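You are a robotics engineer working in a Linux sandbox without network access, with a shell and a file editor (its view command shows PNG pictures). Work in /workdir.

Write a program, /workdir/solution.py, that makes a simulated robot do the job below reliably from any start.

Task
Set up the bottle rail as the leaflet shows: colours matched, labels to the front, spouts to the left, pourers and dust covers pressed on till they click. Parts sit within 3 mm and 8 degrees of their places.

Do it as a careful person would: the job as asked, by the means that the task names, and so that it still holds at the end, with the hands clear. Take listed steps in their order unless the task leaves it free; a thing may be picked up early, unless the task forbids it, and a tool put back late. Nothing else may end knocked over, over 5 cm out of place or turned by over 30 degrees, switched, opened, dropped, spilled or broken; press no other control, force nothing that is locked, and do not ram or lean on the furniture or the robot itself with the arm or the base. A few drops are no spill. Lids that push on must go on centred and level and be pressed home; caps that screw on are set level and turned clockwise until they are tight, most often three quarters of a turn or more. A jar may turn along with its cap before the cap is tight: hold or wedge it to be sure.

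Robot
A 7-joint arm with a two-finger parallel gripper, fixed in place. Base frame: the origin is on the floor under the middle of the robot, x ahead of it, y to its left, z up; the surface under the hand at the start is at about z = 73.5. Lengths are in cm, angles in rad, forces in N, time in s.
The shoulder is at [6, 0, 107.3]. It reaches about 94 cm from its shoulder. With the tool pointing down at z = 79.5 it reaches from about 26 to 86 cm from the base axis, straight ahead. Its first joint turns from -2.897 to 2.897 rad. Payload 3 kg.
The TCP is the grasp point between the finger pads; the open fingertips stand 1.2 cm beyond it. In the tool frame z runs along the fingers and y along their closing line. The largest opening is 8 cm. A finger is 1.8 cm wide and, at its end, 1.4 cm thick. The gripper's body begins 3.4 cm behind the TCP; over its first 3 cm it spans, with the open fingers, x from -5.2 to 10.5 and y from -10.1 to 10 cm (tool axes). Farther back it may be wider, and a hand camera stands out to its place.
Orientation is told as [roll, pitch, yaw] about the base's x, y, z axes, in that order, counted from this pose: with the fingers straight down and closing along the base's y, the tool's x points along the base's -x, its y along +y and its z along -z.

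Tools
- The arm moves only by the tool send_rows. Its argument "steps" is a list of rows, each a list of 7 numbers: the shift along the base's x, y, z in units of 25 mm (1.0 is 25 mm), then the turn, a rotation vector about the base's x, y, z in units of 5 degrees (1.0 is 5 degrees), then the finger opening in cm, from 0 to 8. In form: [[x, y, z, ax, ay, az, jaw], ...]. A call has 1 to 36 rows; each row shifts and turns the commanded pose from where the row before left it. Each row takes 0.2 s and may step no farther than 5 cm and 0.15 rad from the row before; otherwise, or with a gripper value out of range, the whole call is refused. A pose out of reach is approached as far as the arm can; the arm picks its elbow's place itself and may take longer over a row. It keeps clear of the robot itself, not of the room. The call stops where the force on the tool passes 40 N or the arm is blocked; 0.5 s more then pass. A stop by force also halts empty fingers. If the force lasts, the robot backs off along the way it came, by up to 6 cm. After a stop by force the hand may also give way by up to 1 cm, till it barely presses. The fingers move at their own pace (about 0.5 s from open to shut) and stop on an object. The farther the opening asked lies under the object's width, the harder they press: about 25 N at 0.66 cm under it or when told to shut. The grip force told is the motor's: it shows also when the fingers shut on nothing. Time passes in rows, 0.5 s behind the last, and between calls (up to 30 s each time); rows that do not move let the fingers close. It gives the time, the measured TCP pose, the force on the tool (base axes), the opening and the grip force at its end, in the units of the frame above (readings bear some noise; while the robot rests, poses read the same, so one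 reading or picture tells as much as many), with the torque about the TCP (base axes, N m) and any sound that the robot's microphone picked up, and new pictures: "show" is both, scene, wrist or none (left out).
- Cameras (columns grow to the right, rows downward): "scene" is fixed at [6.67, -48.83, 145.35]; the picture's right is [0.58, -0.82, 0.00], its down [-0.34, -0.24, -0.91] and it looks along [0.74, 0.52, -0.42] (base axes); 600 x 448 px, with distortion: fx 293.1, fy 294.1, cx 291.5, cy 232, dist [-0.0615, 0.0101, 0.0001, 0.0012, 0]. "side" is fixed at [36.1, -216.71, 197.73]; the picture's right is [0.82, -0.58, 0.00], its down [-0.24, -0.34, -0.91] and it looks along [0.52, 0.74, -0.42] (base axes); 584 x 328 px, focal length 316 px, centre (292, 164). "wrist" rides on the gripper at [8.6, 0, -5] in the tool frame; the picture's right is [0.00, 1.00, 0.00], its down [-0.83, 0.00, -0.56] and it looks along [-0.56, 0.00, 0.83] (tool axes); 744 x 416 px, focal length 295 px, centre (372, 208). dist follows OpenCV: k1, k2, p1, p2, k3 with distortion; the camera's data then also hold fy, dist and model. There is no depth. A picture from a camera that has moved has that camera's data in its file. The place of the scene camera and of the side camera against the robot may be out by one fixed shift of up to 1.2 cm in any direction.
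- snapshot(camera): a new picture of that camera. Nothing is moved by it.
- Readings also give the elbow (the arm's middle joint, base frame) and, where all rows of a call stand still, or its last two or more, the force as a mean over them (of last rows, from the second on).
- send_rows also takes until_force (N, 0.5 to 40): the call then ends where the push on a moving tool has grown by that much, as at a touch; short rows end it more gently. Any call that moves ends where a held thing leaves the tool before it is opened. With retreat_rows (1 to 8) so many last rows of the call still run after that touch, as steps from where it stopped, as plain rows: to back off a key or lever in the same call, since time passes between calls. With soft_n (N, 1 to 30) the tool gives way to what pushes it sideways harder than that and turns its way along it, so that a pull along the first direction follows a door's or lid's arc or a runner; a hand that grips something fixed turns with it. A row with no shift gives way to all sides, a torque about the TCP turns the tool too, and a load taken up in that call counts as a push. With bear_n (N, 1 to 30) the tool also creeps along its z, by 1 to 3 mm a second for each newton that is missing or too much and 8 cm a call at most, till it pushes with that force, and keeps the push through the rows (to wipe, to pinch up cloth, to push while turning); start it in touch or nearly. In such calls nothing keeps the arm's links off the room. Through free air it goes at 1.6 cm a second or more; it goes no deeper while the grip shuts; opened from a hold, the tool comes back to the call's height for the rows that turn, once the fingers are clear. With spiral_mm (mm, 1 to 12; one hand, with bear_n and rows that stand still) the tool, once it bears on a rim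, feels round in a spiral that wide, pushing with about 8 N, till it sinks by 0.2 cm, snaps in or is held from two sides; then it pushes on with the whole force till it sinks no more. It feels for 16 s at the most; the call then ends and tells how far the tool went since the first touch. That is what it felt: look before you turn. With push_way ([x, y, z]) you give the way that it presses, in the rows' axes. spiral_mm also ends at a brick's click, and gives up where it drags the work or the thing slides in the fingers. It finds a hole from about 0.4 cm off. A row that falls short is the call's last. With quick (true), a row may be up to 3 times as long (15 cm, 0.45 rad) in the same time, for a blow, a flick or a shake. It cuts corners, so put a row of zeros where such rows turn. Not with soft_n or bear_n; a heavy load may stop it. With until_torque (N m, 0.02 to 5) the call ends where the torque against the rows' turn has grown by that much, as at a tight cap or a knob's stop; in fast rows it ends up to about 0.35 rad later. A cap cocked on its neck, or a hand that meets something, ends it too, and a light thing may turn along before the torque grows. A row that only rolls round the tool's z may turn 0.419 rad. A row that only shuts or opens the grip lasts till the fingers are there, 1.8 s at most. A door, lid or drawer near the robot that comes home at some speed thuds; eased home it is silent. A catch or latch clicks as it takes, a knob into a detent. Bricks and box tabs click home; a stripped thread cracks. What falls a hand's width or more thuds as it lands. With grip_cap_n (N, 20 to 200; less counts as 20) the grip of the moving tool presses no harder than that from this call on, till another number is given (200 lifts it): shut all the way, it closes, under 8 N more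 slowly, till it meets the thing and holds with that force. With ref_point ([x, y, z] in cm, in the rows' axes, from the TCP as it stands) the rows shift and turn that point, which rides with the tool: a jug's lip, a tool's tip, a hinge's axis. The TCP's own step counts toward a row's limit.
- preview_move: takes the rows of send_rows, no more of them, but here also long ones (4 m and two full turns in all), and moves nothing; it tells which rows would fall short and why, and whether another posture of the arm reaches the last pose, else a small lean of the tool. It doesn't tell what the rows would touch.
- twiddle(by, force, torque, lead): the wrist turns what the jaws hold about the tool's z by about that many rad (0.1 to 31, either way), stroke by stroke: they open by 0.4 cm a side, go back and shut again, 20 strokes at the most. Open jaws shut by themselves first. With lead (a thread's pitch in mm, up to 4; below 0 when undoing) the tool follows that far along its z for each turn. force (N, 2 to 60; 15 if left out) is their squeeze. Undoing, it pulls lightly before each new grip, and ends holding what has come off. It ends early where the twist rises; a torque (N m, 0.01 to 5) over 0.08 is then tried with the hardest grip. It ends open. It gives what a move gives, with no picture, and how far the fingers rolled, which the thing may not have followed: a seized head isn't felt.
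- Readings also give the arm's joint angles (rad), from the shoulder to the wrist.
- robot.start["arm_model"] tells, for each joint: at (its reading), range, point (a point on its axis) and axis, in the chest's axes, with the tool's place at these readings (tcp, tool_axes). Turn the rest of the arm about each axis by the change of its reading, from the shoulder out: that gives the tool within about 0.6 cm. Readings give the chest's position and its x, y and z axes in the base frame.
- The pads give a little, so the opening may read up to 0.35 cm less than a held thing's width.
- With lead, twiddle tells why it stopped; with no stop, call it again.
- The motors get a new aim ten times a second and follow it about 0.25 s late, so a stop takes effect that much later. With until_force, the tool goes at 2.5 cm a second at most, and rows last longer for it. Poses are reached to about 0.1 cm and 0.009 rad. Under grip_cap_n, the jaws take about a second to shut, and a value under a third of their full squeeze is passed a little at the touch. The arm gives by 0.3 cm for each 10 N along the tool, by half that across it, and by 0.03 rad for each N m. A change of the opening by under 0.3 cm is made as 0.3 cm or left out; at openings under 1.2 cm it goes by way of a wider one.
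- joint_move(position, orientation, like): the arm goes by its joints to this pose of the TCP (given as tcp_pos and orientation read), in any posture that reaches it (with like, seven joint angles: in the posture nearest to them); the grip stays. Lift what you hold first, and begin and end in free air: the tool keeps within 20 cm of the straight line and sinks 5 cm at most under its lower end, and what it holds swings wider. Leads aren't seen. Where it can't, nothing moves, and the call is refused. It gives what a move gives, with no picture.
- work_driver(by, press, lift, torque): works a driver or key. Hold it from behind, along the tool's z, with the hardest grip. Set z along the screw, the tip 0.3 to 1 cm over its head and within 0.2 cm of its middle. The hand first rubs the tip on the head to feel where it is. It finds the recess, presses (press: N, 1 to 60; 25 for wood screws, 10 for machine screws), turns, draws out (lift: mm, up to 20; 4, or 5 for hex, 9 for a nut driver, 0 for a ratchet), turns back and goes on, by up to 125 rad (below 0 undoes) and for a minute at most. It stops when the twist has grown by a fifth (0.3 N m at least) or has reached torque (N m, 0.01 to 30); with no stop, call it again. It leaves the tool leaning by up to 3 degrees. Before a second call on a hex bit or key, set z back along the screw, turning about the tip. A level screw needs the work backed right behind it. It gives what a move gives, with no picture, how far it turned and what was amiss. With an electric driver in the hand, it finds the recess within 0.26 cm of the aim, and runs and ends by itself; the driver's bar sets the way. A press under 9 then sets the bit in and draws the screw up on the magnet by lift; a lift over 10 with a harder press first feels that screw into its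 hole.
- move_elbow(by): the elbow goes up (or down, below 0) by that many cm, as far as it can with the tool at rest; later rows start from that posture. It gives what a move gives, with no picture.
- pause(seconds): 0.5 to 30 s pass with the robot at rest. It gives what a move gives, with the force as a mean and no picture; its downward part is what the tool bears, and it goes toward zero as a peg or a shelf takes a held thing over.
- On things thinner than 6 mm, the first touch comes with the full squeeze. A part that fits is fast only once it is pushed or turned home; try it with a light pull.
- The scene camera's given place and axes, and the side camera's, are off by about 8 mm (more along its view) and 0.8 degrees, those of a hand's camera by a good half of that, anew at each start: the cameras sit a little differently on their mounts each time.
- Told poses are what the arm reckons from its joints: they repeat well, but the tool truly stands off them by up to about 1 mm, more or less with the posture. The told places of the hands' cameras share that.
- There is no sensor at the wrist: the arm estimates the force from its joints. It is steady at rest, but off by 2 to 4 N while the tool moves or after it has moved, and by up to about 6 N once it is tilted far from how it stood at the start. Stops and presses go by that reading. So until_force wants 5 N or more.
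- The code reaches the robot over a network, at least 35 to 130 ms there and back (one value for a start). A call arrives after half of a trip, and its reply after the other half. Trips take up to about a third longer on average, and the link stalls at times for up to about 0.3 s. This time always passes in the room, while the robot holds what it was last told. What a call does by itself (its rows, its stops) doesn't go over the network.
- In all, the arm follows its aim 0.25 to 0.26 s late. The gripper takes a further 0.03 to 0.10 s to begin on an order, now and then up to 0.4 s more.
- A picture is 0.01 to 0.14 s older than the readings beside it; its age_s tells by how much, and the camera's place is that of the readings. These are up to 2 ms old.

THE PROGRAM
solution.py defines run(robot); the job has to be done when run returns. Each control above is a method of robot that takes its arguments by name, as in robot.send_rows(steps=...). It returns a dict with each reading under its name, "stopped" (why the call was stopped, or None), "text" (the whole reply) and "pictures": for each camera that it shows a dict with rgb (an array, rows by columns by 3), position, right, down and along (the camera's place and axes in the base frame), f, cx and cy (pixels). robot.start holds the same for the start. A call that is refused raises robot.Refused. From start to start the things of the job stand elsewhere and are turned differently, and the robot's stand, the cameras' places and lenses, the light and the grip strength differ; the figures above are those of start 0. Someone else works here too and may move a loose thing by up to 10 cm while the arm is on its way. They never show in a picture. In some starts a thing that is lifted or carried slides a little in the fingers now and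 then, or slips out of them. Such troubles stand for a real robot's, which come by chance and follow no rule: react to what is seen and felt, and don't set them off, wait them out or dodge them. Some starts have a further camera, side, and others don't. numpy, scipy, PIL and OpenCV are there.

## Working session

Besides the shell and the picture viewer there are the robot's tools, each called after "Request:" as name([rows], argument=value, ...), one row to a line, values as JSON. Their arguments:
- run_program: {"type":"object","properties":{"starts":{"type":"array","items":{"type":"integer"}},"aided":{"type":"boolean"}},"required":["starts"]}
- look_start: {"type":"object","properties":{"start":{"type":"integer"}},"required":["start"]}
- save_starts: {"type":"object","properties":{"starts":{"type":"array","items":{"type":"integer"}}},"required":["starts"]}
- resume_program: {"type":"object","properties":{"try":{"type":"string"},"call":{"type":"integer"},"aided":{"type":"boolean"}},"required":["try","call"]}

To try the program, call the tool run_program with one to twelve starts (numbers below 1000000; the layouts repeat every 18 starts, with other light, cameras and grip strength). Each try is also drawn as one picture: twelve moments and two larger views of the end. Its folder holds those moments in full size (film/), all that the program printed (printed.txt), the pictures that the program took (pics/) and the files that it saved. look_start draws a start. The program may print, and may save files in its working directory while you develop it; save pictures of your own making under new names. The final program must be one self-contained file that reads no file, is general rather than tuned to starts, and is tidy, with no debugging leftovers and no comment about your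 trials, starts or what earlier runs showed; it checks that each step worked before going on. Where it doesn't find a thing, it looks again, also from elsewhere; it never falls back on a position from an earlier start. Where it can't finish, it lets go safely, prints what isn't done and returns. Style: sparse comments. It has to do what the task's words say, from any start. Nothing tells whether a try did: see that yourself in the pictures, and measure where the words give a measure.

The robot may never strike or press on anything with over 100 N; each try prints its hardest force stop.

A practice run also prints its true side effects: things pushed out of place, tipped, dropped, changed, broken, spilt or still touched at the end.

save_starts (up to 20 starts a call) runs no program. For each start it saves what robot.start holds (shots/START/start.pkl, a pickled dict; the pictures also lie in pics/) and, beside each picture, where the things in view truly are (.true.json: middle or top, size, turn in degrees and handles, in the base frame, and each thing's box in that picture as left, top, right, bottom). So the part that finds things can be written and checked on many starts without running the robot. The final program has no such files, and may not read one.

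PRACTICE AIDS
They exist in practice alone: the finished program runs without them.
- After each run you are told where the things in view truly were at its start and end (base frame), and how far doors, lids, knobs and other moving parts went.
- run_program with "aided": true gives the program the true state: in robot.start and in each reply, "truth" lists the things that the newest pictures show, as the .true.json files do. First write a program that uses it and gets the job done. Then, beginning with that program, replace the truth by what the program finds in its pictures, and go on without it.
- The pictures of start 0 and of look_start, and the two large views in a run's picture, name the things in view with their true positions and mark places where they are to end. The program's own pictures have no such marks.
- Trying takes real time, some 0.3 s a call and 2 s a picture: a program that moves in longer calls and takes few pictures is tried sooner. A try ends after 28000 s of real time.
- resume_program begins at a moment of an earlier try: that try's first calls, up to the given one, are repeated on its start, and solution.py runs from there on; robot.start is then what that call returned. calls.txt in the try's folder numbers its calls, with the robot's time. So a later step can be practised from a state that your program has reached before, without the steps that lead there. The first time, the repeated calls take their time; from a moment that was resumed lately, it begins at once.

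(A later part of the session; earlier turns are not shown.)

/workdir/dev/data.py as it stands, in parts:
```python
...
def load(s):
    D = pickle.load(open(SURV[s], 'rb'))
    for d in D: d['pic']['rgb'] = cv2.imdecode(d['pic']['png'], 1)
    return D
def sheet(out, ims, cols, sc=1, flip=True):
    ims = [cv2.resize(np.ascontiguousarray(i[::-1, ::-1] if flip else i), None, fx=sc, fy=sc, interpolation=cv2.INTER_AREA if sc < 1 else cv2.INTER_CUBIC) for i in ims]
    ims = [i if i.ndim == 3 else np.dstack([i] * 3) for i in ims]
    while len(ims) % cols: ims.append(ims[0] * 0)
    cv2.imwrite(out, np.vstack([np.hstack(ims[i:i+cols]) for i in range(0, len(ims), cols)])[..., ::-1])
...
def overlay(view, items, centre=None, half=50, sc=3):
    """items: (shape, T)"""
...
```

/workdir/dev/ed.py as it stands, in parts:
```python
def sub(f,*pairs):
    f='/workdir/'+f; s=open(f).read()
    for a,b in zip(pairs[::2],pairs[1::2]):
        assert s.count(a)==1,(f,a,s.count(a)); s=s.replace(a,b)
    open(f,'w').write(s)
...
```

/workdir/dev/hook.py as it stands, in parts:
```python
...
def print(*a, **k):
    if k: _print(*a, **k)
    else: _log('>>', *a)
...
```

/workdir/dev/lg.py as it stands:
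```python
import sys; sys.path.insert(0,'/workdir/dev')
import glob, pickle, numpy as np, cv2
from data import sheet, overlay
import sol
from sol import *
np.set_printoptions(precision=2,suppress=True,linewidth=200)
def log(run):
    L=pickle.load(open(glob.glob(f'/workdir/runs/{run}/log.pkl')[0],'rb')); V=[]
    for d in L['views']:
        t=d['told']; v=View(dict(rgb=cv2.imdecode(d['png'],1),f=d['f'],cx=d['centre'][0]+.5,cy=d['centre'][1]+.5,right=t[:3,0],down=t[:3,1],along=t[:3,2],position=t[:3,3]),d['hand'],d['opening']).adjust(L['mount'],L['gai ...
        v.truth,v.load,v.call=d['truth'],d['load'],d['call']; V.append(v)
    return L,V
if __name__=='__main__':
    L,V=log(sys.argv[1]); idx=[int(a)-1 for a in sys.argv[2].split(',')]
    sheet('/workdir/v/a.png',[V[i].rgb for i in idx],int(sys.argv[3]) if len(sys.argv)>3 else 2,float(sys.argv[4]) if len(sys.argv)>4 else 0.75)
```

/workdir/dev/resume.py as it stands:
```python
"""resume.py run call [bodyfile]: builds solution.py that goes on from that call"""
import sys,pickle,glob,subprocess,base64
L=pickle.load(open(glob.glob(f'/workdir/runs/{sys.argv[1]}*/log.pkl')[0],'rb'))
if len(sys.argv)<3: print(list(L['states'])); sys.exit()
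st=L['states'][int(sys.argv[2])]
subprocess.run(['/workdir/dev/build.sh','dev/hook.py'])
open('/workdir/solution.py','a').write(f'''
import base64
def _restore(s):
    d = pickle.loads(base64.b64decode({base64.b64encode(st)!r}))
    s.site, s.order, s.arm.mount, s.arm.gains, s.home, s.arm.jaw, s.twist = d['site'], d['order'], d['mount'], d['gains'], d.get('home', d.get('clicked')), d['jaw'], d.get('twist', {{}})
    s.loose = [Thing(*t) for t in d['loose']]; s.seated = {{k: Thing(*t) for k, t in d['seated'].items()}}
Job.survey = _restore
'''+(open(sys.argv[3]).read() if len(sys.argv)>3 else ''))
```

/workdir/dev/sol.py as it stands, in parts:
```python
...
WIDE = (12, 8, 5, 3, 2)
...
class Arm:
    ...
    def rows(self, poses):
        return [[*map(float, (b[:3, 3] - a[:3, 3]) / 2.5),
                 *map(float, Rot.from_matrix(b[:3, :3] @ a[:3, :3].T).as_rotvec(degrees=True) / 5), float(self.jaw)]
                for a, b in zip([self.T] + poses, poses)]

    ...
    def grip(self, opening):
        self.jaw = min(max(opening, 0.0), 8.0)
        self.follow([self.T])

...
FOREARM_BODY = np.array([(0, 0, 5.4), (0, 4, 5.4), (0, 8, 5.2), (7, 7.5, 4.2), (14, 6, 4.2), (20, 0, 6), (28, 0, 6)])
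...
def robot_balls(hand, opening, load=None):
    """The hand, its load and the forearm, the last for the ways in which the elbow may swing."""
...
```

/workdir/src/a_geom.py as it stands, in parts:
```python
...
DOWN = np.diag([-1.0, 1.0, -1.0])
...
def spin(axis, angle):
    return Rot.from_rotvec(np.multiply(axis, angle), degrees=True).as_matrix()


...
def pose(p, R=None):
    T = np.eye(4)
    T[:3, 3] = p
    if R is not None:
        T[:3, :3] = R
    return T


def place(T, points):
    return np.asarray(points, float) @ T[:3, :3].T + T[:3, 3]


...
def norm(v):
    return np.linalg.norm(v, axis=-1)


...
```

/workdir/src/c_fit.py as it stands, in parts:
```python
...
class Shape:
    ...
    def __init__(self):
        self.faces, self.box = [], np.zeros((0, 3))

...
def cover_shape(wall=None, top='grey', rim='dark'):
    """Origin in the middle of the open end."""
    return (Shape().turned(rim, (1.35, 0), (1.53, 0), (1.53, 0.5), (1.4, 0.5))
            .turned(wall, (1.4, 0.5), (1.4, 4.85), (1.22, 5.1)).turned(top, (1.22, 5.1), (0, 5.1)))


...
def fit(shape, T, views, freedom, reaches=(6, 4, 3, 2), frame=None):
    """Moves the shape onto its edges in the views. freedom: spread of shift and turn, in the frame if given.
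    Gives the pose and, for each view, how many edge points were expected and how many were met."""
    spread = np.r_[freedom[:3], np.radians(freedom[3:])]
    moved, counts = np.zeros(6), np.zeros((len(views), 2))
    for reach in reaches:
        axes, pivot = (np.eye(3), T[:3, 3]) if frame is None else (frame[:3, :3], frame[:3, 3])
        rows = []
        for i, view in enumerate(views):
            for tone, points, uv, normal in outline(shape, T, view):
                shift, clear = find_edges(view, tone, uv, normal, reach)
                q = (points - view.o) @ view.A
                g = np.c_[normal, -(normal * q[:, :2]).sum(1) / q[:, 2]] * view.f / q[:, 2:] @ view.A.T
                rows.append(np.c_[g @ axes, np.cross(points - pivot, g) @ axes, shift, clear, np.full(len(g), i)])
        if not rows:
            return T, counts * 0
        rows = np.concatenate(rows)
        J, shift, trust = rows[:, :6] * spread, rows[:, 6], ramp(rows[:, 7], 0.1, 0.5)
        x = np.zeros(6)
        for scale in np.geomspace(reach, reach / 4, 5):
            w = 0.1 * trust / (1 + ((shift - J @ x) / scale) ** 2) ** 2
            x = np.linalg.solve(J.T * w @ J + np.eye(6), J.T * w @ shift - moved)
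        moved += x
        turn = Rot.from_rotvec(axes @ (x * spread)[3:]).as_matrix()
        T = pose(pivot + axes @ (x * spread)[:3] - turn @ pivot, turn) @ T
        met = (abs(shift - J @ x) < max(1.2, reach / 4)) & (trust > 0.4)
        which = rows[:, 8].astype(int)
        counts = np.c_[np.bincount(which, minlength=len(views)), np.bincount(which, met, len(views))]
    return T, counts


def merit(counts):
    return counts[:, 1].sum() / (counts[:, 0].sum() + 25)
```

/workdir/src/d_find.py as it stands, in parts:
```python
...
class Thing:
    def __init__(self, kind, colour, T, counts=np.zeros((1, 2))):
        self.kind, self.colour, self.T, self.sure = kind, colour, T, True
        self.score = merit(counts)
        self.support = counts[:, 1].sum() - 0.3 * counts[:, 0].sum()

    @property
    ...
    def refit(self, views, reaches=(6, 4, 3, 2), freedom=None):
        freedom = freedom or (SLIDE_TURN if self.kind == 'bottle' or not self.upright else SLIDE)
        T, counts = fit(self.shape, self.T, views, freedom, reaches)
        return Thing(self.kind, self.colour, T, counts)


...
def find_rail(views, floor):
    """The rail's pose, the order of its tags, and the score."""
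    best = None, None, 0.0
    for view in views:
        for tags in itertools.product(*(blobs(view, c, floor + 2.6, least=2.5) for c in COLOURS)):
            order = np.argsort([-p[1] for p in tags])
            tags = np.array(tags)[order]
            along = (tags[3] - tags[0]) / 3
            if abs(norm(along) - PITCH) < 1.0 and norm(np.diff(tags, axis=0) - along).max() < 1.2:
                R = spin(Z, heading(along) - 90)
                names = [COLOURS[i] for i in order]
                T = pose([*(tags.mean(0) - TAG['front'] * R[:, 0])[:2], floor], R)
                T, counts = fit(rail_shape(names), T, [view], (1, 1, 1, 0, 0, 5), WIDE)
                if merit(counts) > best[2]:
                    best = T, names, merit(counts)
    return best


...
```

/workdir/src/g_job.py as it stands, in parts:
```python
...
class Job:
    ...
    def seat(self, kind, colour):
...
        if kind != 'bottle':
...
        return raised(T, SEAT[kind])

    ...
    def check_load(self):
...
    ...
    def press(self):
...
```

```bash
        self.columns = np.r_[RAIL_TUB_BIN, RAIL_FOOT_AND_CLOTH, HOLDERS, np.reshape(columns, (-1, 6))]

    def gap(self, body, floor=0.0):
        """Least distance of the balls to anything, where they are or anywhere straight above."""
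        P, r, c = place(self.into, body[:, :3]), body[:, 3], self.columns
        side = abs(P[:, None, :2] - c[:, :2]) - c[:, 2:4]
        side = norm(np.maximum(side, 0)) + np.minimum(side.max(2), 0) - c[:, 4]
        over = P[:, 2:] - c[:, 5]
        to_columns = np.hypot(np.maximum(side, 0), np.maximum(over, 0)) + np.minimum(np.maximum(side, over), 0)
        to_leaflet = np.maximum(0.85 * (LEAFLET['foot'] + LEAFLET['slope'] * P[:, 2] - P[:, 0]), P[:, 2] - LEAFLET['top'])
        to_floor = P[:, 2] - floor + BOARD['thickness'] * ~over_board(P, r[:, None])
        to_floor += 1.0 * (r < 0.2)  # the pads are set close to it on purpose
        return (np.minimum(np.minimum(to_columns.min(1), to_leaflet), to_floor) - r).min()

    def risk(self, hand, opening):
        gap = self.gap(robot_balls(hand, opening)) if in_reach(hand) else -1
        return 4 * max(0.0, 1.3 - gap) ** 2 if gap > 0.15 else math.inf


# ---------------------------------------------------------------- ways to take a thing

Grasp = collections.namedtuple('Grasp', 'cost hand opening width')
ROUND = range(0, 360, 10)


def strain(hand):
    """Cost of a hand that leans or is turned far from its easy posture."""
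    lean, yaw = lean_and_yaw(hand)
    return norm(lean) / 30 + (max(0.0, abs(yaw - heading(hand[:3, 3] - SHOULDER) - 30) - 60) / 100) ** 2


def pad_depth(pitch):
    return 1.2 * math.cos(math.radians(pitch)) + 0.9 * abs(math.sin(math.radians(pitch)))


def seating_grasps(thing):
    """Holds with which the thing can be put on its seat."""
    if not thing.upright:  # the hand leans toward its top, and so the other way once it stands
        along, width = {'ring': (0.0, 4.2), 'pourer': (0.0, 3.2), 'cover': (3.5, 3.0)}[thing.kind]
        for lean, slack in itertools.product((45, 48), (1.6, 0.9)):
            R = tool(thing.direction, lean - thing.tilt)
            yield Grasp(1.6 - slack, pose(place(thing.T, (0, 0, along)) - 0.35 * R[:, 2], R), width + slack, width)
    elif thing.kind == 'ring':
        for yaw, pitch, slack in itertools.product(range(0, 360, 6), (0, 10, -10, 20, -20, 26, 31, -30, -38, -45), (1.4, 0.8)):
            R = tool(yaw, pitch)
            for back in (0.1,) if abs(pitch) < 30 else (0.6, 1.2):
                middle = thing.p - back * np.r_[R[:2, 2], 0] + (pad_depth(pitch) - 0.42) * Z
                yield Grasp(1.4 - slack + back, pose(middle, R), 4.2 + slack, 4.2)
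    elif thing.kind == 'pourer':
        for flip, off in itertools.product((0, 180), (0, 10, -10, 20, -20, 35, -35)):
            yield Grasp(abs(off) / 15, pose(place(thing.T, (-0.15, 0, 2.85)), tool(thing.direction + flip + off)), 2.6, 0.72)
    elif thing.kind == 'bottle':
        for off in ROUND:
            yield Grasp(abs(wrap(off)) / 200, pose(thing.p + 14.6 * Z, tool(thing.direction + 180 + off)), 5.5, 2.6)
    else:
        for yaw, slack in itertools.product(ROUND, (1.8, 1.0)):
            yield Grasp(1.8 - slack, pose(thing.p + 3.6 * Z, tool(yaw)), 3.0 + slack, 3.0)


def shifting_grasps(thing):
    """Holds for a thing that is only to be put down in a better place."""
    if thing.upright:
        yield from seating_grasps(thing)
        return
    holds = {'ring': ((0, 4.2, 0),), 'pourer': ((0, 3.2, 0), (-1.55, 1.7, 0.6), (2.2, 0.72, 0.8)),
             'cover': ((2.8, 3.0, 0), (4.0, 3.0, 0.3), (1.6, 3.0, 0.3))}[thing.kind]
    for flip, pitch in itertools.product((0, 180), (0, 12, -12, 24, -24, -36)):
        for (along, width, cost), off, slack in itertools.product(holds, (0, 15, -15), (1.6, 0.9)):
            R = tool(thing.direction + flip + off, pitch)
            middle = place(thing.T, (0, 0, along)) - 0.35 * R[:, 2]
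            middle[2] = max(middle[2], thing.p[2] - 1.3 + pad_depth(pitch))
            yield Grasp(cost + abs(off) / 20 + 1.6 - slack, pose(middle, R), width + slack + abs(off) / 30, width)
        if thing.kind == 'pourer':  # by the two faces of the collar
            for off in (0, 10, -10):
                R = spin(thing.T[:3, 1], thing.tilt - 90) @ tool(thing.direction + 90 + flip + off, pitch)
                yield Grasp(2 + abs(off) / 15, pose(thing.p - 2.3 * R[:, 2], R), 2.2 + abs(off) / 30, 1.04)


E
cat > ../src/g_job.py <<'E'
# ---------------------------------------------------------------- the job

KINDS = ('bottle', 'ring', 'pourer', 'cover')
BOARD_TOP, POCKET_FLOOR = 74.4, 0.5
# Height of each part's origin over the bottle's foot, and how far above that it first meets its seat.
SEAT = {'bottle': 0.0, 'ring': 13.4, 'pourer': 17.07, 'cover': 17.6}
ENTRY = {'bottle': 4.2, 'ring': 3.7, 'pourer': 1.6, 'cover': 4.6}
# Places to look from, in the rail's frame: x, y, z, yaw, pitch.
LEFT = ((-14, -2, 31, 0, 0), (-12, 9, 26, 0, -22), (-6, 15, 28, -45, 10), (-16, 27, 25, 0, 0), (-10, 21, 25, 0, 30),
        (-10, 21, 26, 45, 10), (-12, 27, 26, 90, 0), (-6, 17, 28, 135, 0), (-10, 23, 28, 180, -10))
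FRONT = ((-6, 3, 28, 90, -20), (-20, -27, 22, 90, -10), (-20, -22, 22, 0, -10), (-14, -3, 22, 0, -15))
RIGHT = ((-7, -9, 27, -80, 15), (-18, -28, 25, 0, 15), (-7, -47, 27, 90, 15), (1, -29, 27, 165, -5))
TABLE = tuple((-28, y, 26, yaw, -10) for y in (-40, -15, 10, 35) for yaw in (0, 130))
SWEEP = {'bottle': RIGHT, 'ring': LEFT, 'pourer': LEFT, 'cover': FRONT}


class Job:
    def __init__(self, robot):
        self.arm = Arm(robot)
        self.site, self.order = None, COLOURS
        self.loose, self.seated = [], {}
        self.home = set()  # parts that have clicked
        self.twist = {}  # of each pourer against its bottle
        self.handled = collections.Counter()
        self.mishap, self.bad_holds = None, []

    # ---- moving

    def room(self, *without):
        return Room(self.site, [t for t in self.loose + list(self.seated.values()) if t not in without])

    def travel(self, *stops, floor=6.0):
        """Up, across by the stops as low as is clear, and down to the last of them."""
        arm, room, goal = self.arm, self.room(), stops[-1]
        step = 3.0 if arm.load else 4.0
        way = [arm.T] + [T for a, b in zip((arm.T,) + stops, stops) for T in line(a, b, step)]
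        if norm(goal[:2, 3] - arm.T[:2, 3]) < 4:
            floor = 0.0
        for height in np.arange(max(arm.T[2, 3], goal[2, 3]), 135):
            across = [drawn_in(raised(T, height - T[2, 3])) for T in way]
            if all(room.gap(robot_balls(T, max(arm.opening, arm.jaw), arm.load), floor) > 1.5 for T in across):
                break
        arm.go(line(arm.T, across[0], step) + across + across[-1:] + line(across[-1], goal, step) + [goal])

    def look_from(self, T):
        room = self.room()
        while room.gap(robot_balls(drawn_in(T), 8)) < 2:
            T = raised(T, 1)
        self.arm.jaw = 8.0
        self.travel(drawn_in(T))
        return self.arm.look()

    def look_at(self, point, ways):
        """Pictures with the point in their middle, each from as near a yaw, pitch and distance as the arm can get."""
        room, views = self.room(), []
        for yaw, pitch, far in ways:
            for turn, farther, tip in itertools.product((0, 25, -25, 50, -50), (0, 4, 9), (0, -12, 15, -25, -40)):
                R = tool(yaw + turn, pitch + tip)
                T = pose(point - R @ (CAMERA + (far + farther) * CAMERA_WAY), R)
                if in_reach(T, 1.5) and room.gap(robot_balls(T, 8)) >= 2:
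                    views.append(self.look_from(T))
                    break
        return views

    def sweep(self, places):
        return [self.look_from(self.site @ pose(p[:3], tool(*p[3:]))) for p in places]

    # ---- finding

    def survey(self):
        """Finds the rail, sets the camera's mount and colours right, and finds the parts."""
        arm = self.arm
        for x, y in ((60, 19), (62, 5), (62, 33), (52, 19), (68, -10)):
            arm.move(pose((x, y, 100), tool(0, 25)))
            first = arm.look()
            rail, order, score = find_rail([first], BOARD_TOP)
            if score > 0.5:
                break
        else:
            raise Trouble('the rail is not in sight')
        self.site, self.order = pose([*rail[:2, 3], BOARD_TOP], rail[:3, :3] @ spin(Z, 180)), order
        views = {places: self.sweep(places) for places in (LEFT, FRONT, RIGHT)}
        every = [first, *itertools.chain(*views.values())]
        arm.mount = calibrate(every)
        board = place(self.site, corners(np.arange(-25, -6, 2), np.arange(-8, 10, 2), (0,)))
        colour = np.median(np.log(np.concatenate([v.sample('image', v.px(board))[v.sees(board)] for v in every]) + 1), 0)
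        arm.gains = np.exp(BOARD_TINT - colour + colour[1]).astype(np.float32)
        for view in every:
            view.adjust(arm.mount, arm.gains)
        facing = [v for v in every if (v.o - rail[:3, 3]) @ rail[:3, 0] > 10]
        rail, _ = fit(rail_shape(self.order), rail, facing, (1, 1, 0.5, 0, 0, 5), WIDE)
        self.site = rail @ pose(0, spin(Z, 180))
        for kind in ('bottle', 'ring', 'cover'):
            self.search(views[SWEEP[kind]], [kind], 2)
        return True

    def search(self, views, kinds=KINDS, margin=20):
        """Adds what the views show to the loose things; a good sight of a part replaces the older one."""
        area, found = Area(self.site, margin), []
        for colour in self.order:
            if 'bottle' in kinds and ('bottle', colour) not in self.seated:
                found += find_bottles(views, colour, area)
            if 'ring' in kinds and ('pourer', colour) not in self.seated:
                found += find_rings_and_pourers(views, colour, area)
        if 'cover' in kinds:
            found += find_covers(views, area)
        for new in found:
            rivals = [t for t in self.loose if (t.kind, t.colour) == (new.kind, new.colour)
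                      and (new.colour or norm(t.middle - new.middle) < 2.6)]
            if (new.kind, new.colour) not in self.seated and all(t not in found and new.score >= min(0.45, t.score) for t in rivals):
                self.loose = [t for t in self.loose if t not in rivals] + [new]

    def seat(self, kind, colour):
        T = self.site @ pose((0, (1.5 - self.order.index(colour)) * PITCH, POCKET_FLOOR), spin(Z, 180))
        if kind != 'bottle':
            T = pose([*self.seated['bottle', colour].p[:2], T[2, 3]], self.seated['bottle', colour].T[:3, :3] @ spin(Z, -90))
        return raised(T, SEAT[kind])

    def over_rail(self, thing):
        x, y, _ = place(np.linalg.inv(self.site), thing.p)
        return abs(x) < 2.5 and abs(y) < 13

    def at_seat(self, thing, colour):
        return norm(thing.p[:2] - self.seat(thing.kind, colour)[:2, 3]) < 2.5

    def measure(self, thing, views, reaches=WIDE):
        free = self.over_rail(thing) and thing.kind != 'pourer'
        thing = thing.refit(views, reaches, (1, 1, 0.5, 0, 0, 25 * (thing.kind == 'bottle')) if free else None)
        if thing.kind == 'pourer' and thing.upright and len(views) > 1:
            direction, margin = spout_direction(views, thing.p)
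            thing.T, thing.sure = pose(thing.p, spin(Z, direction)), margin > 0.3
        return thing

    def inspect(self, thing):
        """Looks closely at a thing, from more sides if in doubt; gives it as it is now, and the views."""
        out, guesses = heading(thing.p - SHOULDER), [thing]
        if thing.kind == 'bottle':
            looks = [[(thing.direction + 180 + side, 15, 24) for side in sides] for sides in ((45, -45), (0, 20))]
            guesses += [Thing('bottle', thing.colour, thing.T @ pose(0, spin(Z, a))) for a in (20, -20, 45, -45)]
        elif not self.over_rail(thing):
            looks = [[(out + side, 0, 17) for side in sides] for sides in ((0, 90), (140, -50))]
            if not thing.upright and thing.kind == 'pourer':
                ground = Area(self.site, 0).under(thing.p)
                guesses += fallen('pourer', thing.colour, ground, (thing.direction, thing.direction + 180))
        elif thing.kind == 'pourer':
            looks = [[(yaw, 0, 17) for yaw in yaws] for yaws in ((125, 160, 195), (140, 180, 60))]
        else:
            looks = [[(yaw, 10 if thing.kind == 'ring' else 25, 20) for yaw in yaws] for yaws in ((0,), (30, -30))]
        views = []
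        for ways in looks:
            views += self.look_at(thing.middle, ways)
            fresh = max((self.measure(guess, views) for guess in guesses), key=lambda t: t.score)
            if fresh.score > 0.34 and fresh.sure:
                break
        return fresh, views

    def locate(self, kind, colour):
        """The part, freshly measured. If it isn't where it was, it is sought near there and then everywhere."""
        seat, spot = self.seat(kind, colour), None
        for places in ((), SWEEP[kind], LEFT + FRONT + RIGHT + TABLE, None):
            known = [t for t in self.loose if t.kind == kind and t.colour in (colour, None)
                     and (self.at_seat(t, colour) or not self.over_rail(t))]
            if known:
                thing = min(known, key=lambda t: norm(t.p - seat[:3, 3]) + 50 * (not t.upright))
                fresh, views = self.inspect(thing)
                self.loose.remove(thing)
                if fresh.score > (0.3 if not self.over_rail(thing) else 0.15 if (kind, colour) in self.home else 0.26):
                    self.loose.append(fresh)
                    return fresh, views
                spot = thing.p
            if places:
                self.search(self.sweep(places))
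            elif places == () and spot is not None:
                self.look_round(spot)
        raise Trouble('it is not in sight')

    def look_round(self, spot):
        out = heading(spot - SHOULDER)
        self.search(self.look_at(Area(self.site, 0).under(spot), [(out + side, 0, 27) for side in (-60, 10, 80, 150)]))

    # ---- planning

    def stack(self, colour):
        return [self.seated[kind, colour] for kind in KINDS if (kind, colour) in self.seated]

    def best_drop(self, room, held, opening, goals):
        """Cost and pose of the best of the goals for a thing held like that."""
        hands = [(cost, T, T @ np.linalg.inv(held)) for cost, T in goals]
        return min(((cost + strain(hand) + room.risk(hand, opening), T) for cost, T, hand in hands),
                   key=lambda g: g[0], default=(math.inf, np.eye(4)))

    def plan(self, thing, grasps, goals, ignored=()):
        """The best grasp that suits both the place of the thing and one of the goals, and that goal."""
        there = self.room(thing, *ignored)
        here = there if self.over_rail(thing) else self.room(thing)
        rated = [(g.cost + strain(g.hand) + here.risk(g.hand, g.opening)
                  + 3 * sum(np.less(distance(g.hand, bad), (2, 25)).all() for bad in self.bad_holds), g) for g in grasps]
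        plans = []
        for cost, grasp in sorted(rated, key=lambda g: g[0])[:16]:
            if cost < math.inf:
                held = np.linalg.inv(grasp.hand) @ thing.T
                more, goal = self.best_drop(there, held, grasp.opening, goals)
                plans.append((cost + more, grasp, goal, goal @ np.linalg.inv(held)))
        for cost, grasp, goal, hand in sorted(plans, key=lambda p: p[0]):
            above = drawn_in(raised(grasp.hand, 12))
            if cost < math.inf and self.arm.can_reach(above, grasp.hand, above, drawn_in(raised(hand, 6)), hand):
                return grasp, goal
        return None

    def seat_goals(self, thing, colour):
        seat = self.seat(thing.kind, colour)
        aimed = thing.kind == 'bottle' or thing.kind == 'pourer' and thing.upright
        return [(3 + abs(wrap(a)) / 20 if a and aimed else 0, seat @ pose(0, spin(Z, a))) for a in ROUND]

    def resting_goals(self, thing):
        """Free places on the board from which the thing can be taken again with ease."""
        room, goals = self.room(thing), []
        for x, y, direction in itertools.product((-18, -15, -12, -9), range(-36, 40, 4), range(0, 360, 30)):
            goal = resting(thing.kind, thing.colour, place(self.site, (x, y, 0)), 0 if thing.upright else 90, direction)
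            if room.gap(thing_balls(goal.kind, goal.T), -9) > 3:
                hand = next(seating_grasps(goal)).hand
                goals.append((norm(goal.p - thing.p) / 15 + strain(hand) + room.risk(hand, 7), goal.T))
        return sorted(goals, key=lambda g: g[0])[:60]

    # ---- handling

    def pick(self, thing, views, grasp):
        """Takes the thing and notes how it sits in the hand."""
        arm, fresh = self.arm, thing
        view = self.look_from(raised(grasp.hand, 6))
        if views:
            if self.measure(thing, [view], (3, 2)).score < min(0.2, thing.score / 2.5):
                raise Trouble('it has been moved')
            fresh = self.measure(thing, views + [view], (3, 2))
        hand = fresh.T @ np.linalg.inv(thing.T) @ grasp.hand
        self.bad_holds.append(hand)
        arm.jaw, arm.clicked = grasp.opening, False
        arm.move(raised(hand, 5))
        arm.exactly(raised(hand, 4))
        if arm.feel(raised(hand, 0.3), 7, 0.5):
            raise Trouble('the fingers met something')
        arm.exactly(hand)
        arm.grip(0)
        if not -0.45 < arm.opening - grasp.width < 0.4:
            raise Trouble('the grip missed')
        self.bad_holds.pop()
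        self.loose = [t for t in self.loose if t is not thing]
        arm.load = Thing(thing.kind, thing.colour, np.linalg.inv(arm.T) @ fresh.T)

    def check_load(self):
        """Looks how the load sits in the fingers now; it may have slid or swung."""
        load, hand, view = self.arm.load, self.arm.T, self.arm.look()
        shape = {'pourer': pourer_shape(load.colour, 'dark and near'), 'cover': cover_shape(None, None)}.get(load.kind, load.shape)
        fits = [(fit(shape, hand @ pose(0, spin(Y, swing)) @ load.T, [view], (0.3, 0.08, 0.3, 3, 3, 3), (24, 16) + WIDE, hand), swing)
                for swing in (0, 12, -12, 24, -24)]
        (T, counts), _ = max(fits, key=lambda f: merit(f[0][1]) - 0.1 * (f[1] != 0))
        if merit(counts) > 0.3:
            load.T = np.linalg.inv(hand) @ T
        return merit(counts)

    def insert(self, goal, colour):
        """Lowers the load onto its seat; where it meets a rim, it tries a little to the side."""
        arm, kind, room = self.arm, self.arm.load.kind, self.room(*self.stack(colour))
        offsets = [r * spin(Z, a + 600 * r)[:, 0] for r in (0.15, 0.3) for a in range(0, 360, 72)]
        for count, offset in enumerate([0, 0] + offsets):
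            if count < 2:
                self.check_load()
            hand = arm.hand_for(goal)
            hand[:3, 3] += offset
            if room.gap(robot_balls(hand, arm.opening)) < 0 or not in_reach(hand):
                raise Trouble('it sits askew in the fingers')
            if kind == 'cover':  # the spout's tip leans to the left
                aside = pose(hand[:3, 3] + 0.3 * self.site[:3, 1], hand[:3, :3])
                arm.exactly(raised(aside, ENTRY[kind] + 0.8))
                if not arm.feel(raised(aside, 2.0), 5):
                    arm.feel(raised(hand, 1.0), 5)
                    arm.feel(raised(hand, -0.8), 5)
            else:
                arm.exactly(raised(hand, ENTRY[kind] + 0.7))
                arm.feel(raised(hand, 0.45 if kind == 'pourer' else -0.8), 5)
            if arm.T[2, 3] - hand[2, 3] < 0.65:
                return
            arm.move(raised(arm.T, hand[2, 3] + ENTRY[kind] + 1.2 - arm.T[2, 3]))
        raise Trouble('it does not go in')

    def press(self):
        """Pushes down till a click is heard; a little inward too, as the arm gives way outward."""
        arm, touch = self.arm, self.arm.T
        way = -Z - 0.1 * unit((touch[:3, 3] - SHOULDER) * [1, 1, 0])
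        for _ in range(14):
            if arm.clicked or arm.force[2] > 32:
                break
            arm.feel(pose(arm.T[:3, 3] + way * (0.35 if arm.force[2] < 22 else 0.2), arm.T[:3, :3]), 20, 0.2)
        while arm.force[2] > 6 and arm.T[2, 3] < touch[2, 3] + 0.5:
            arm.follow([raised(arm.T, 0.25)])

    def release(self, opening, colour=None):
        """Lets go, notes where the part was left and whether it has clicked, and lifts the hand off."""
        arm, load = self.arm, self.arm.load
        left = Thing(load.kind, load.colour, arm.T @ load.T)
        if colour and self.at_seat(left, colour):
            left.T = pose(self.seat(load.kind, colour)[:3, 3], spin(Z, left.direction))
        else:
            tilt = min(RESTS[load.kind], key=lambda tilt: abs(tilt - left.tilt))
            left = resting(load.kind, load.colour, Area(self.site, 0).under(left.p), tilt, left.direction)
        if (load.kind, colour) not in self.seated:
            self.loose.append(left)
        arm.load = None
        arm.grip(opening)
        if colour and arm.clicked:
            self.home.add((load.kind, colour))
        arm.move(drawn_in(raised(arm.T, 7)))

    def bring(self, thing, goal, colour):
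        """Carries the load to the front of its seat, over it, and in."""
        over = raised(self.arm.hand_for(goal), ENTRY[thing.kind] + 1.5)
        self.travel(pose(over[:3, 3] - 8 * self.site[:3, 0], over[:3, :3]), over)
        self.insert(goal, colour)
        if thing.kind == 'cover' and thing.upright:
            self.press()

    def adjust(self, goal, down=-0.8):
        """Lifts the load a little off its seat, and sets it down again at the goal."""
        arm = self.arm
        arm.move(raised(arm.T, 0.3))
        arm.exactly(raised(arm.hand_for(goal), 0.3))
        arm.feel(raised(arm.hand_for(goal), down), 5)

    def put_down(self, goal):
        self.travel(raised(self.arm.hand_for(goal), 2), floor=0.5)
        self.arm.feel(raised(self.arm.hand_for(goal), -0.2), 5)

    # ---- the steps

    def in_place(self, thing, colour):
        seat = self.seat(thing.kind, colour)
        off = thing.p - seat[:3, 3]
        if thing.kind == 'bottle':
            return abs(off[2]) < 0.45 and self.centred(thing, seat, self.handled['bottle', colour])
        return thing.upright and norm(off[:2]) < 0.6 and abs(off[2]) < 0.45 and (thing.kind == 'ring' or (thing.kind, colour) in self.home)

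    def centred(self, bottle, goal, goes):
        """The first goes aim at better than the task asks."""
        shift, turn = norm(bottle.p[:2] - goal[:2, 3]), distance(bottle.T, goal)[1]
        return shift < 0.19 and turn < 3.5 if goes < 3 else shift < 0.28 and turn < 6

    def advance(self, kind, colour):
        """One go at a part; True once it is seen in its place."""
        thing, views = self.locate(kind, colour)
        if self.in_place(thing, colour):
            self.loose.remove(thing)
            self.seated[kind, colour] = thing
            return True
        direct = self.plan(thing, seating_grasps(thing), self.seat_goals(thing, colour), self.stack(colour))
        plan = direct or not self.over_rail(thing) and self.plan(thing, shifting_grasps(thing), self.resting_goals(thing))
        if not plan:
            raise Trouble('there is no room to take it')
        grasp, goal = plan
        self.pick(thing, views, grasp)
        if not direct:
            self.put_down(goal)
        elif not self.over_rail(thing):
            self.bring(thing, goal, colour)
        elif kind == 'pourer' and abs(wrap(thing.direction - heading(self.seat(kind, colour)[:3, 0]))) > 25:
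            self.adjust(goal, 0.25)  # it can't be turned once it has clicked, so its aim is checked first
        else:
            self.adjust(goal)
            if kind in ('pourer', 'cover'):
                self.press()
        self.handled[kind, colour] += 1
        self.release(grasp.opening, colour)
        return False

    def true_up(self, _, colour):
        """Measures a fitted bottle anew; True if it stands right, else moves it back by the part on top."""
        stack = self.stack(colour)
        bottle, _ = self.inspect(stack[0])
        if bottle.score < 0.3:
            raise Trouble('the bottle is not in sight')
        twist = self.twist.setdefault(colour, wrap(stack[2].direction + 90 - bottle.direction))
        for part in stack:
            part.T = bottle.T @ pose(SEAT[part.kind] * Z, spin(Z, 0 if part.kind == 'bottle' else twist - 90))
        goal = self.seat('bottle', colour) @ pose(0, spin(Z, -np.clip(twist / 2, -5, 5)))
        if self.centred(bottle, goal, self.handled[len(stack), colour]):
            return True
        plan = self.plan(stack[-1], seating_grasps(stack[-1]), [(0, goal @ np.linalg.inv(bottle.T) @ stack[-1].T)], stack)
        if not plan:
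            raise Trouble('there is no room to take it')
        self.pick(stack[-1], [], plan[0])
        self.adjust(plan[1])
        self.handled[len(stack), colour] += 1
        self.release(plan[0].opening, colour)
        return False

    def free_hand(self, colour):
        """Lets go of whatever is held, on its seat or on a free place, and lifts the hand clear."""
        arm = self.arm
        if arm.load:
            thing = Thing(arm.load.kind, arm.load.colour, arm.T @ arm.load.T)
            seat = self.seat(thing.kind, colour)
            if arm.empty:
                arm.load = None
                if self.at_seat(thing, colour) and (thing.kind, colour) not in self.seated:
                    self.loose.append(Thing(thing.kind, thing.colour, seat))
            elif self.at_seat(thing, colour) and thing.p[2] < seat[2, 3] + 0.65:
                self.release(arm.opening + 1.5, colour)
            else:
                cost, goal = self.best_drop(self.room(), arm.load.T, arm.opening + 1.5, self.resting_goals(thing))
                if cost < math.inf:
                    self.put_down(goal)
                else:
                    self.travel(pose(place(self.site, (-14, 0, 20)), arm.T[:3, :3]))
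                    arm.feel(raised(arm.T, -20), 5, 0.5)
                self.release(arm.opening + 1.5)
        arm.grip(max(arm.jaw, arm.opening + 1.5))
        arm.follow([drawn_in(T) for T in line(arm.T, raised(arm.T, max(0.0, 104 - arm.T[2, 3])), 3)])

    def persist(self, step, kind, colour, goes=10):
        """Repeats a step till it is done; after a mishap it frees the hand and looks round first."""
        complaints = collections.Counter()
        for _ in range(goes):
            try:
                if self.mishap is not None:
                    self.free_hand(self.mishap[1])
                    spot, self.mishap = self.mishap[0], None
                    self.look_round(spot)
                if step(kind, colour):
                    return True
            except Trouble as trouble:
                print(f'{colour} {kind}: {trouble}')
                self.mishap = self.arm.T[:3, 3], self.mishap[1] if self.mishap else colour
                complaints[str(trouble)] += 1
                if complaints['it is not in sight'] + complaints['there is no room to take it'] > 1:
                    break
        return False

    def rank(self, kind, colour):
        """Standing parts go before lying ones, and near ones before those that they hide."""
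        known = [t for t in self.loose if (t.kind, t.colour) == (kind, colour)]
        return (not known[0].upright, known[0].p[0]) if known else (True, math.inf)

    def assemble(self):
        """Goes through the leaflet's steps; gives what is not done."""
        for level, kind in enumerate(KINDS):
            for _ in range(2):
                due = [colour for colour in self.order if len(self.stack(colour)) == level]
                for colour in sorted(due, key=lambda c: self.rank(kind, c)):
                    if self.persist(self.advance, kind, colour) and kind == 'pourer':
                        self.persist(self.true_up, 'bottle', colour)
        undone = [f'{kind} for the {colour} place' for kind in KINDS for colour in self.order if (kind, colour) not in self.seated]
        for colour in self.order:
            if ('pourer', colour) in self.seated and not self.persist(self.true_up, 'bottle', colour):
                undone.append(f'centring the {colour} bottle')
        return undone + [f'aiming the {colour} spout' for colour, twist in self.twist.items() if abs(twist) > 13]

    def withdraw(self, T):
        self.free_hand(self.mishap[1] if self.mishap else None)
        if self.site is not None:
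            self.look_from(T)


def run(robot):
    job = Job(robot)
    rest, undone = job.arm.T, ['the whole job']
    try:
        job.survey()
        undone = job.assemble()
    except Trouble as trouble:
        print(trouble)
    for _ in range(3):
        try:
            job.withdraw(rest)
            break
        except Trouble as trouble:
            print(trouble)
    print('Not done: ' + ', '.join(undone) if undone else 'The rail is set up.')
E
python - <<'E'
from ed import *
sub('dev/hook.py',
 '''f"{t} {t.p} {heading(t.T[:3, 0 if t.upright else 2]):.0f}{'' if t.upright else 'L'} m{t.score:.2f}''', '''f"{t.colour or ''} {t.kind} {t.p} {t.direction:.0f}{'' if t.upright else f'L{t.tilt:.0f}'} m{t.score:.2f}{'' if t.sure else '?'}''',
 "load=j.load and (j.load.kind, j.load.colour, j.load.T.copy())", "load=s.load and (s.load.kind, s.load.colour, s.load.T.copy())",
 '''lambda s, r, k, v: _log('search', k, ' '.join(f"{str(t.colour)[0]}{t.kind[0]}({t.p[0]:.0f},{t.p[1]:.0f}{'' if t.upright else 'L'}|{t.score:.2f})" for t in s.loose if SWEEP[t.kind] == SWEEP[k])))''',
 '''lambda s, r, v, *k: (not k or 'cover' in k[0]) and _log('search', ' '.join(f"{str(t.colour)[0]}{t.kind[0]}({t.p[0]:.0f},{t.p[1]:.0f}{'' if t.upright else f'L{t.tilt:.0f}'}|{t.score:.2f})" for t in s.loose)))''',
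 "s.load.p))", "s.arm.load.p))",
 "T0 = s.load.T.copy(); r = _cl(s); d = s.load.T @ np.linalg.inv(T0)", "l = s.arm.load; T0 = l.T.copy(); r = _cl(s); d = l.T @ np.linalg.inv(T0)",
 "_true(s.load.kind, s.load.colour, s.arm.T @ s.load.T)", "_true(l.kind, l.colour, s.arm.T @ l.T)",
 "for _n in ('insert', 'press'):", "for _n in ('insert', 'press', 'put_down'):",
 "_log('  ' + name, r if r is not None else '',", "_log('  ' + name, 'click' if s.arm.clicked else '',",
 "clicked=s.clicked, jaw", "home=s.home, twist=s.twist, jaw",
 "_wrap(Job, 'install', lambda s, r, *a: (_keep(s), _log('==', *a, r)))", "_wrap(Job, 'persist', lambda s, r, *a: (_keep(s), _log('==', a[0].__name__, *a[1:], r)))")
sub('dev/resume.py', "s.clicked, s.arm.jaw = d['site'], d['order'], d['mount'], d['gains'], d['clicked'], d['jaw']", "s.home, s.arm.jaw, s.twist = d['site'], d['order'], d['mount'], d['gains'], d.get('home', d.get('clicked')), d['jaw'], d.get('twist', {{}})",
"_inst = Job.install\nJob.install = lambda s, k, c: (k, c) in s.seated or _inst(s, k, c)\n", "")
E
./build.sh dev/hook.py; python -m pyflakes sol.py; cat t3.py | head -50
```

```text
import sys,time; sys.path.insert(0,'/workdir/dev')
from data import *; from sol import *
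np.set_printoptions(precision=2,suppress=True,linewidth=200)
K=dict(gin='green',rum='red',vodka='blue',tequila='yellow')
w=sys.argv[1]
for s in sorted(SURV)[int(sys.argv[2])::2]:
    D,V=views(s); T=truths(D); sh=D[1]['sh']; t0=time.time(); o=f'{s}:'
    def within(p):
        q=p-sh; return 42<q[0]<79 and -25<q[1]<63.5 and not (q[0]>67.5 and 4<q[1]<34)
    def tr(name): return [t for t in T if name in t['name']]
    if 'r' in w:
        U=View(D[1]['pic'],pose(D[1]['p'],D[1]['R']),8); R,n,m=find_rail([U],74.4); o+=f' rail {R[:3,3]-sh-[71.8,19,74.4]} {"".join(c[0] for c in n)} {m:.2f}'
    if 'b' in w:
        for k,c in K.items():
            t=tr(k)[0]; f=find_bottle([V[i] for i in (12,13,16,17)],c,74.4,within)
            o+=f' {c[0]} none' if f is None else f' {c[0]} {norm(f.p[:2]-t["centre"][:2]):.2f} {wrap(heading(f.T[:,0])-t["yaw"]+90):.0f}° m{f.score:.2f}'
    if 's' in w:
        U=[V[i] for i in (0,3,5,6,7,8)]
        for c in COLOURS:
            r,p=find_small(U,c,74.4,within); t=tr(c+' neck')[0]
            o+=f' | {c[0]} '+('noring' if r is None else f'{norm(r.p[:2]-t["centre"][:2]):.2f} m{r.score:.2f}'); t=tr(c+' pourer')[0]
            if p is None: o+=' nopourer'; continue
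            o+=f' {"S" if p.upright else "L"}{"" if p.upright==(t["tilt"]<10) else "!!"} {norm(place(p.T,[0,0,1.5])[:2]-t["centre"][:2]):.2f} m{p.score:.2f}'
            if p.upright: a,m=spout_direction(nearest(U,p.p,4),p.p); o+=f' {wrap(a-t["yaw"]-180):.0f}°({m:.2f})'
    if 'c' in w:
        F=find_covers([V[i] for i in (0,12,14,15,19)],74.4,within); o+=f' {len(F)} covers'
        for f in F:
            m=place(f.T,[0,0,2.55]); t=min(tr('cover'),key=lambda t:norm(m-t['centre']))
            o+=f' | {"S" if f.upright else "L"}{"" if f.upright==(t["tilt"]<10) else "!!"} {norm((m-t["centre"])[:2]):.2f} m{f.score:.2f}'+('' if f.upright else f' {wrap(heading(f.T[:,2])-t["yaw"]+90):.0f}°')
    print(o,f'{time.time()-t0:.0f}s',flush=True)
python3.13: No module named pyflakes
```

```bash
cd /workdir/dev; python - <<'E'
from ed import *
sub('src/d_find.py', '''    def __init__(self, kind, colour, T, counts=np.zeros((1, 2))):
        self.kind, self.colour, self.T, self.sure = kind, colour, T, True
        self.score = merit(counts)
        self.support = counts[:, 1].sum() - 0.3 * counts[:, 0].sum()
''', '''    def __init__(self, kind, colour, T, score=0.5, support=0.0):
        self.kind, self.colour, self.T = kind, colour, T
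        self.score, self.support, self.sure = score, support, True
''', "return Thing(self.kind, self.colour, T, counts)", "return Thing(self.kind, self.colour, T, merit(counts), counts[1] - 0.3 * counts[0])")
sub('src/c_fit.py', "Gives the pose and, for each view, how many", "Gives the pose, and how many", "np.zeros(6), np.zeros((len(views), 2))", "np.zeros(6), (0, 0)",
 "        for i, view in enumerate(views):\n", "        for view in views:\n", ", shift, clear, np.full(len(g), i)])", ", shift, clear])", "return T, counts * 0", "return T, (0, 0)",
 '''        met = (abs(shift - J @ x) < max(1.2, reach / 4)) & (trust > 0.4)
        which = rows[:, 8].astype(int)
        counts = np.c_[np.bincount(which, minlength=len(views)), np.bincount(which, met, len(views))]
''', '''        counts = len(rows), ((abs(shift - J @ x) < max(1.2, reach / 4)) & (trust > 0.4)).sum()
''', "counts[:, 1].sum() / (counts[:, 0].sum() + 25)", "counts[1] / (counts[0] + 25)")
sub('src/g_job.py', '''        self.home = set()  # parts that have clicked
''', '''        self.firm = collections.Counter()  # 2 for a part that has clicked, 1 for each full push without a click
''', "        self.handled = collections.Counter()\n", "",
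 "0.15 if (kind, colour) in self.home else 0.26", "0.15 if self.firm[kind, colour] else 0.26",
 '''    def press(self):''', '''    def press(self, colour):''',
 '''        while arm.force[2] > 6 and''', '''        self.firm[arm.load.kind, colour] += int(arm.force[2] > 32)
        while arm.force[2] > 6 and''',
 "self.home.add((load.kind, colour))", "self.firm[load.kind, colour] += 2",
 '''thing.upright:
            self.press()''', '''thing.upright:
            self.press(colour)''', '''                self.press()
        self.handled[kind, colour] += 1
''', '''                self.press(colour)
''', "        self.handled[len(stack), colour] += 1\n", "",
 "def in_place(self, thing, colour):", "def in_place(self, thing, colour, go):", "self.handled['bottle', colour])", "go)",
 "(thing.kind == 'ring' or (thing.kind, colour) in self.home)", "(thing.kind == 'ring' or self.firm[thing.kind, colour] > 1)",
 "def centred(self, bottle, goal, goes):", "def centred(self, bottle, goal, go):", "if goes < 3 else", "if go < 3 else",
 "def advance(self, kind, colour):", "def advance(self, kind, colour, go):", "self.in_place(thing, colour):", "self.in_place(thing, colour, go):",
 "def true_up(self, _, colour):", "def true_up(self, kind, colour, go):", "self.handled[len(stack), colour]):", "go):",
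 "self.seat('bottle', colour) @ pose(0, spin(Z, -np.clip", "self.seat(kind, colour) @ pose(0, spin(Z, -np.clip",
 '''colour, goes=10):''', '''colour):''', "for _ in range(goes):", "for go in range(12):", "if step(kind, colour):", "if step(kind, colour, go):",
 "        arm.grip(max(arm.jaw, arm.opening + 1.5))\n", "        if arm.jaw == 0:\n            arm.grip(arm.opening + 1.5)\n",
 "[kind], 2)\n        return True\n", "[kind], 2)\n")
sub('dev/hook.py', "home=s.home", "firm=s.firm")
sub('dev/resume.py', "s.home, s.arm.jaw", "s.firm, s.arm.jaw", "d.get('home', d.get('clicked'))", "d.get('firm') or collections.Counter({{k: 2 for k in d.get('clicked', ())}})")
E
./build.sh dev/hook.py
cat > t7.py <<'E'
from lg import *
import types
N=dict(green='gin',red='rum',blue='vodka',yellow='tequila')
D=pickle.load(open('loads.pkl','rb')); E={}
for run,i,v in D:
    k,c,H=v.load; load=Thing(k,c,H.copy())
    job=types.SimpleNamespace(arm=types.SimpleNamespace(load=load,T=v.hand,look=lambda:v))
    m=Job.check_load(job); T=v.hand@load.T
    name={'bottle':N.get(c),'ring':f'{c} neck','pourer':f'{c} pourer','cover':'cover'}[k]; zc=dict(bottle=8.25,ring=0,pourer=1.5,cover=2.55)[k]
    t=min([t for t in v.truth if name in t['name']],key=lambda t:norm(place(T,(0,0,zc))-t['centre']))
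    e=[*(place(T,(0,0,zc))-t['centre']),Thing(k,c,T).tilt-t['tilt'],m]; E.setdefault(k+('' if H[2,2]<-0.8 else 'L'),[]).append(e)
    if abs(e[3])>3 or norm(e[:2])>.22: print(run,i,k,np.array(e),t['tilt'])
for k,e in E.items(): e=np.array(e); print(k,len(e),e.mean(0),e.std(0),e[:,4].min().round(2))
# arm model against forward kinematics
s=pickle.load(open('/workdir/shots/0/start.pkl','rb'))['arm_model']; worst=[]
def fk(q):
    Ts=[];T=np.eye(4)
    for p,a,d in zip(s['point'],s['axis'],q-s['at']):
        R=Rot.from_rotvec(np.array(a)*d).as_matrix(); T=T@pose(p-R@p,R); Ts.append(T)
    return Ts
for run in ('019_start4','019_start14'):
    for r in pickle.load(open(f'/workdir/runs/{run}/log.pkl','rb'))['joints']:
        T5=fk(r[7:14])[4]; w=place(T5,s['point'][4])+[0,0,107.3]; left=T5[:3,:3]@s['axis'][5]; back=-T5[:3,:3]@s['axis'][4]
        true=w+FOREARM_BODY[:,:2]@[back,left]; H=pose(r[1:4],Rot.from_euler('xyz',r[4:7]).as_matrix()@DOWN); B=robot_balls(H,0)[-21:]
        d=true[:,None]-B[:,:3]; d[...,2]=np.minimum(d[...,2],0)
        if true[:,2].min()<104: worst.append([*norm(d).min(1),true[:,2].min()])
worst=np.array(worst); print(len(worst),'stick out, 50/95/100 %'); print(np.percentile(worst,[50,95,100],axis=0))
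E
python t7.py
```

```text
015_start0 140 cover [-0.06 -0.06 -0.09  5.44  0.64] 1
017_start16 143 cover [-0.06 -0.22 -0.06  9.77  0.58] 1
017_start1 63 ring [ 0.04  0.11 -0.32  3.6   0.46] 0
017_start1 84 pourer [-0.   -0.25  0.05 -0.66  0.52] 2
bottle 32 [-0.02 -0.04  0.01  0.37  0.77] [0.07 0.07 0.06 0.35 0.08] 0.56
ring 32 [ 0.   -0.02 -0.08  0.7   0.75] [0.07 0.08 0.07 0.71 0.1 ] 0.46
pourer 24 [-0.   -0.04 -0.02  0.4   0.42] [0.04 0.08 0.09 0.84 0.09] 0.23
pourerL 7 [-0.06 -0.04 -0.07  0.78  0.48] [0.07 0.09 0.05 0.61 0.08] 0.36
cover 16 [-0.02 -0.04 -0.04  0.71  0.61] [0.05 0.07 0.06 0.7  0.04] 0.53
coverL 5 [-0.06 -0.1  -0.08  3.39  0.47] [0.02 0.06 0.03 3.76 0.12] 0.31
213 stick out, 50/95/100 %
[[  0.62   0.65   0.84   1.04   1.45   1.82   2.44  99.91]
 [  1.68   1.62   2.17   2.86   3.37   3.58   5.46 103.93]
 [  1.95   2.33   2.91   3.24   4.4    5.57   8.19 103.98]]
```

```bash
cd /workdir/dev; cat > t5.py <<'E'
from lg import *
D=pickle.load(open('loads.pkl','rb')); ims=[]
for run,i,v in D:
    k,c,H=v.load
    if k!='cover' or H[2,2]<-0.8: continue
    t=min([t for t in v.truth if 'cover' in t['name']],key=lambda t:norm(place(v.hand@H,(0,0,2.55))-t['centre']))
    for j,sh in enumerate((cover_shape(None,None),cover_shape(None,None,'dark and near'))):
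        res=[fit(sh,v.hand@pose(0,spin(Y,a))@H,[v],(0.3,0.08,0.3,3,3,3),(24,16)+WIDE,v.hand)+(a,) for a in (0,12,-12,24,-24)]
        T=res[0][0]; print(run,i,j,place(v.hand@H,(0,0,2.55))-t['centre'],place(T,(0,0,2.55))-t['centre'],t['tilt'],round(Thing(k,c,T).tilt),[f'{merit(r[1]):.2f}' for r in res])
        if j==0: ims.append(overlay(v,[(sh,T)],place(T,(0,0,1.5)),125,1))
sheet('/workdir/v/a.png',ims,5,1)
E
python t5.py
```

```text
015_start0 140 0 [-0.03 -0.05  0.1 ] [-0.03 -0.06 -0.04] 1 0 ['0.40', '0.64', '0.23', '0.22', '0.18']
015_start0 140 1 [-0.03 -0.05  0.1 ] [-0.03 -0.05 -0.04] 1 0 ['0.40', '0.60', '0.23', '0.18', '0.17']
017_start16 133 0 [-0.06 -0.   -0.01] [-0.09 -0.05 -0.07] 1 1 ['0.39', '0.48', '0.23', '0.23', '0.17']
017_start16 133 1 [-0.06 -0.   -0.01] [-0.08 -0.02 -0.08] 1 1 ['0.29', '0.36', '0.21', '0.16', '0.14']
017_start16 143 0 [ 0.04 -0.03  0.05] [-0.01 -0.06 -0.  ] 1 0 ['0.40', '0.58', '0.23', '0.21', '0.15']
017_start16 143 1 [ 0.04 -0.03  0.05] [-0.02 -0.06 -0.  ] 1 0 ['0.40', '0.49', '0.22', '0.18', '0.18']
019_start4 126 0 [-0.01 -0.07 -0.12] [-0.03 -0.1  -0.14] 0 0 ['0.44', '0.44', '0.27', '0.04', '0.18']
019_start4 126 1 [-0.01 -0.07 -0.12] [-0.   -0.09 -0.17] 0 0 ['0.21', '0.19', '0.16', '0.13', '0.12']
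017_start1 132 0 [-0.05  0.02  0.14] [-0.08 -0.05 -0.04] 0 2 ['0.31', '0.35', '0.25', '0.15', '0.14']
017_start1 132 1 [-0.05  0.02  0.14] [-0.06 -0.04 -0.01] 0 1 ['0.31', '0.38', '0.19', '0.16', '0.13']
```

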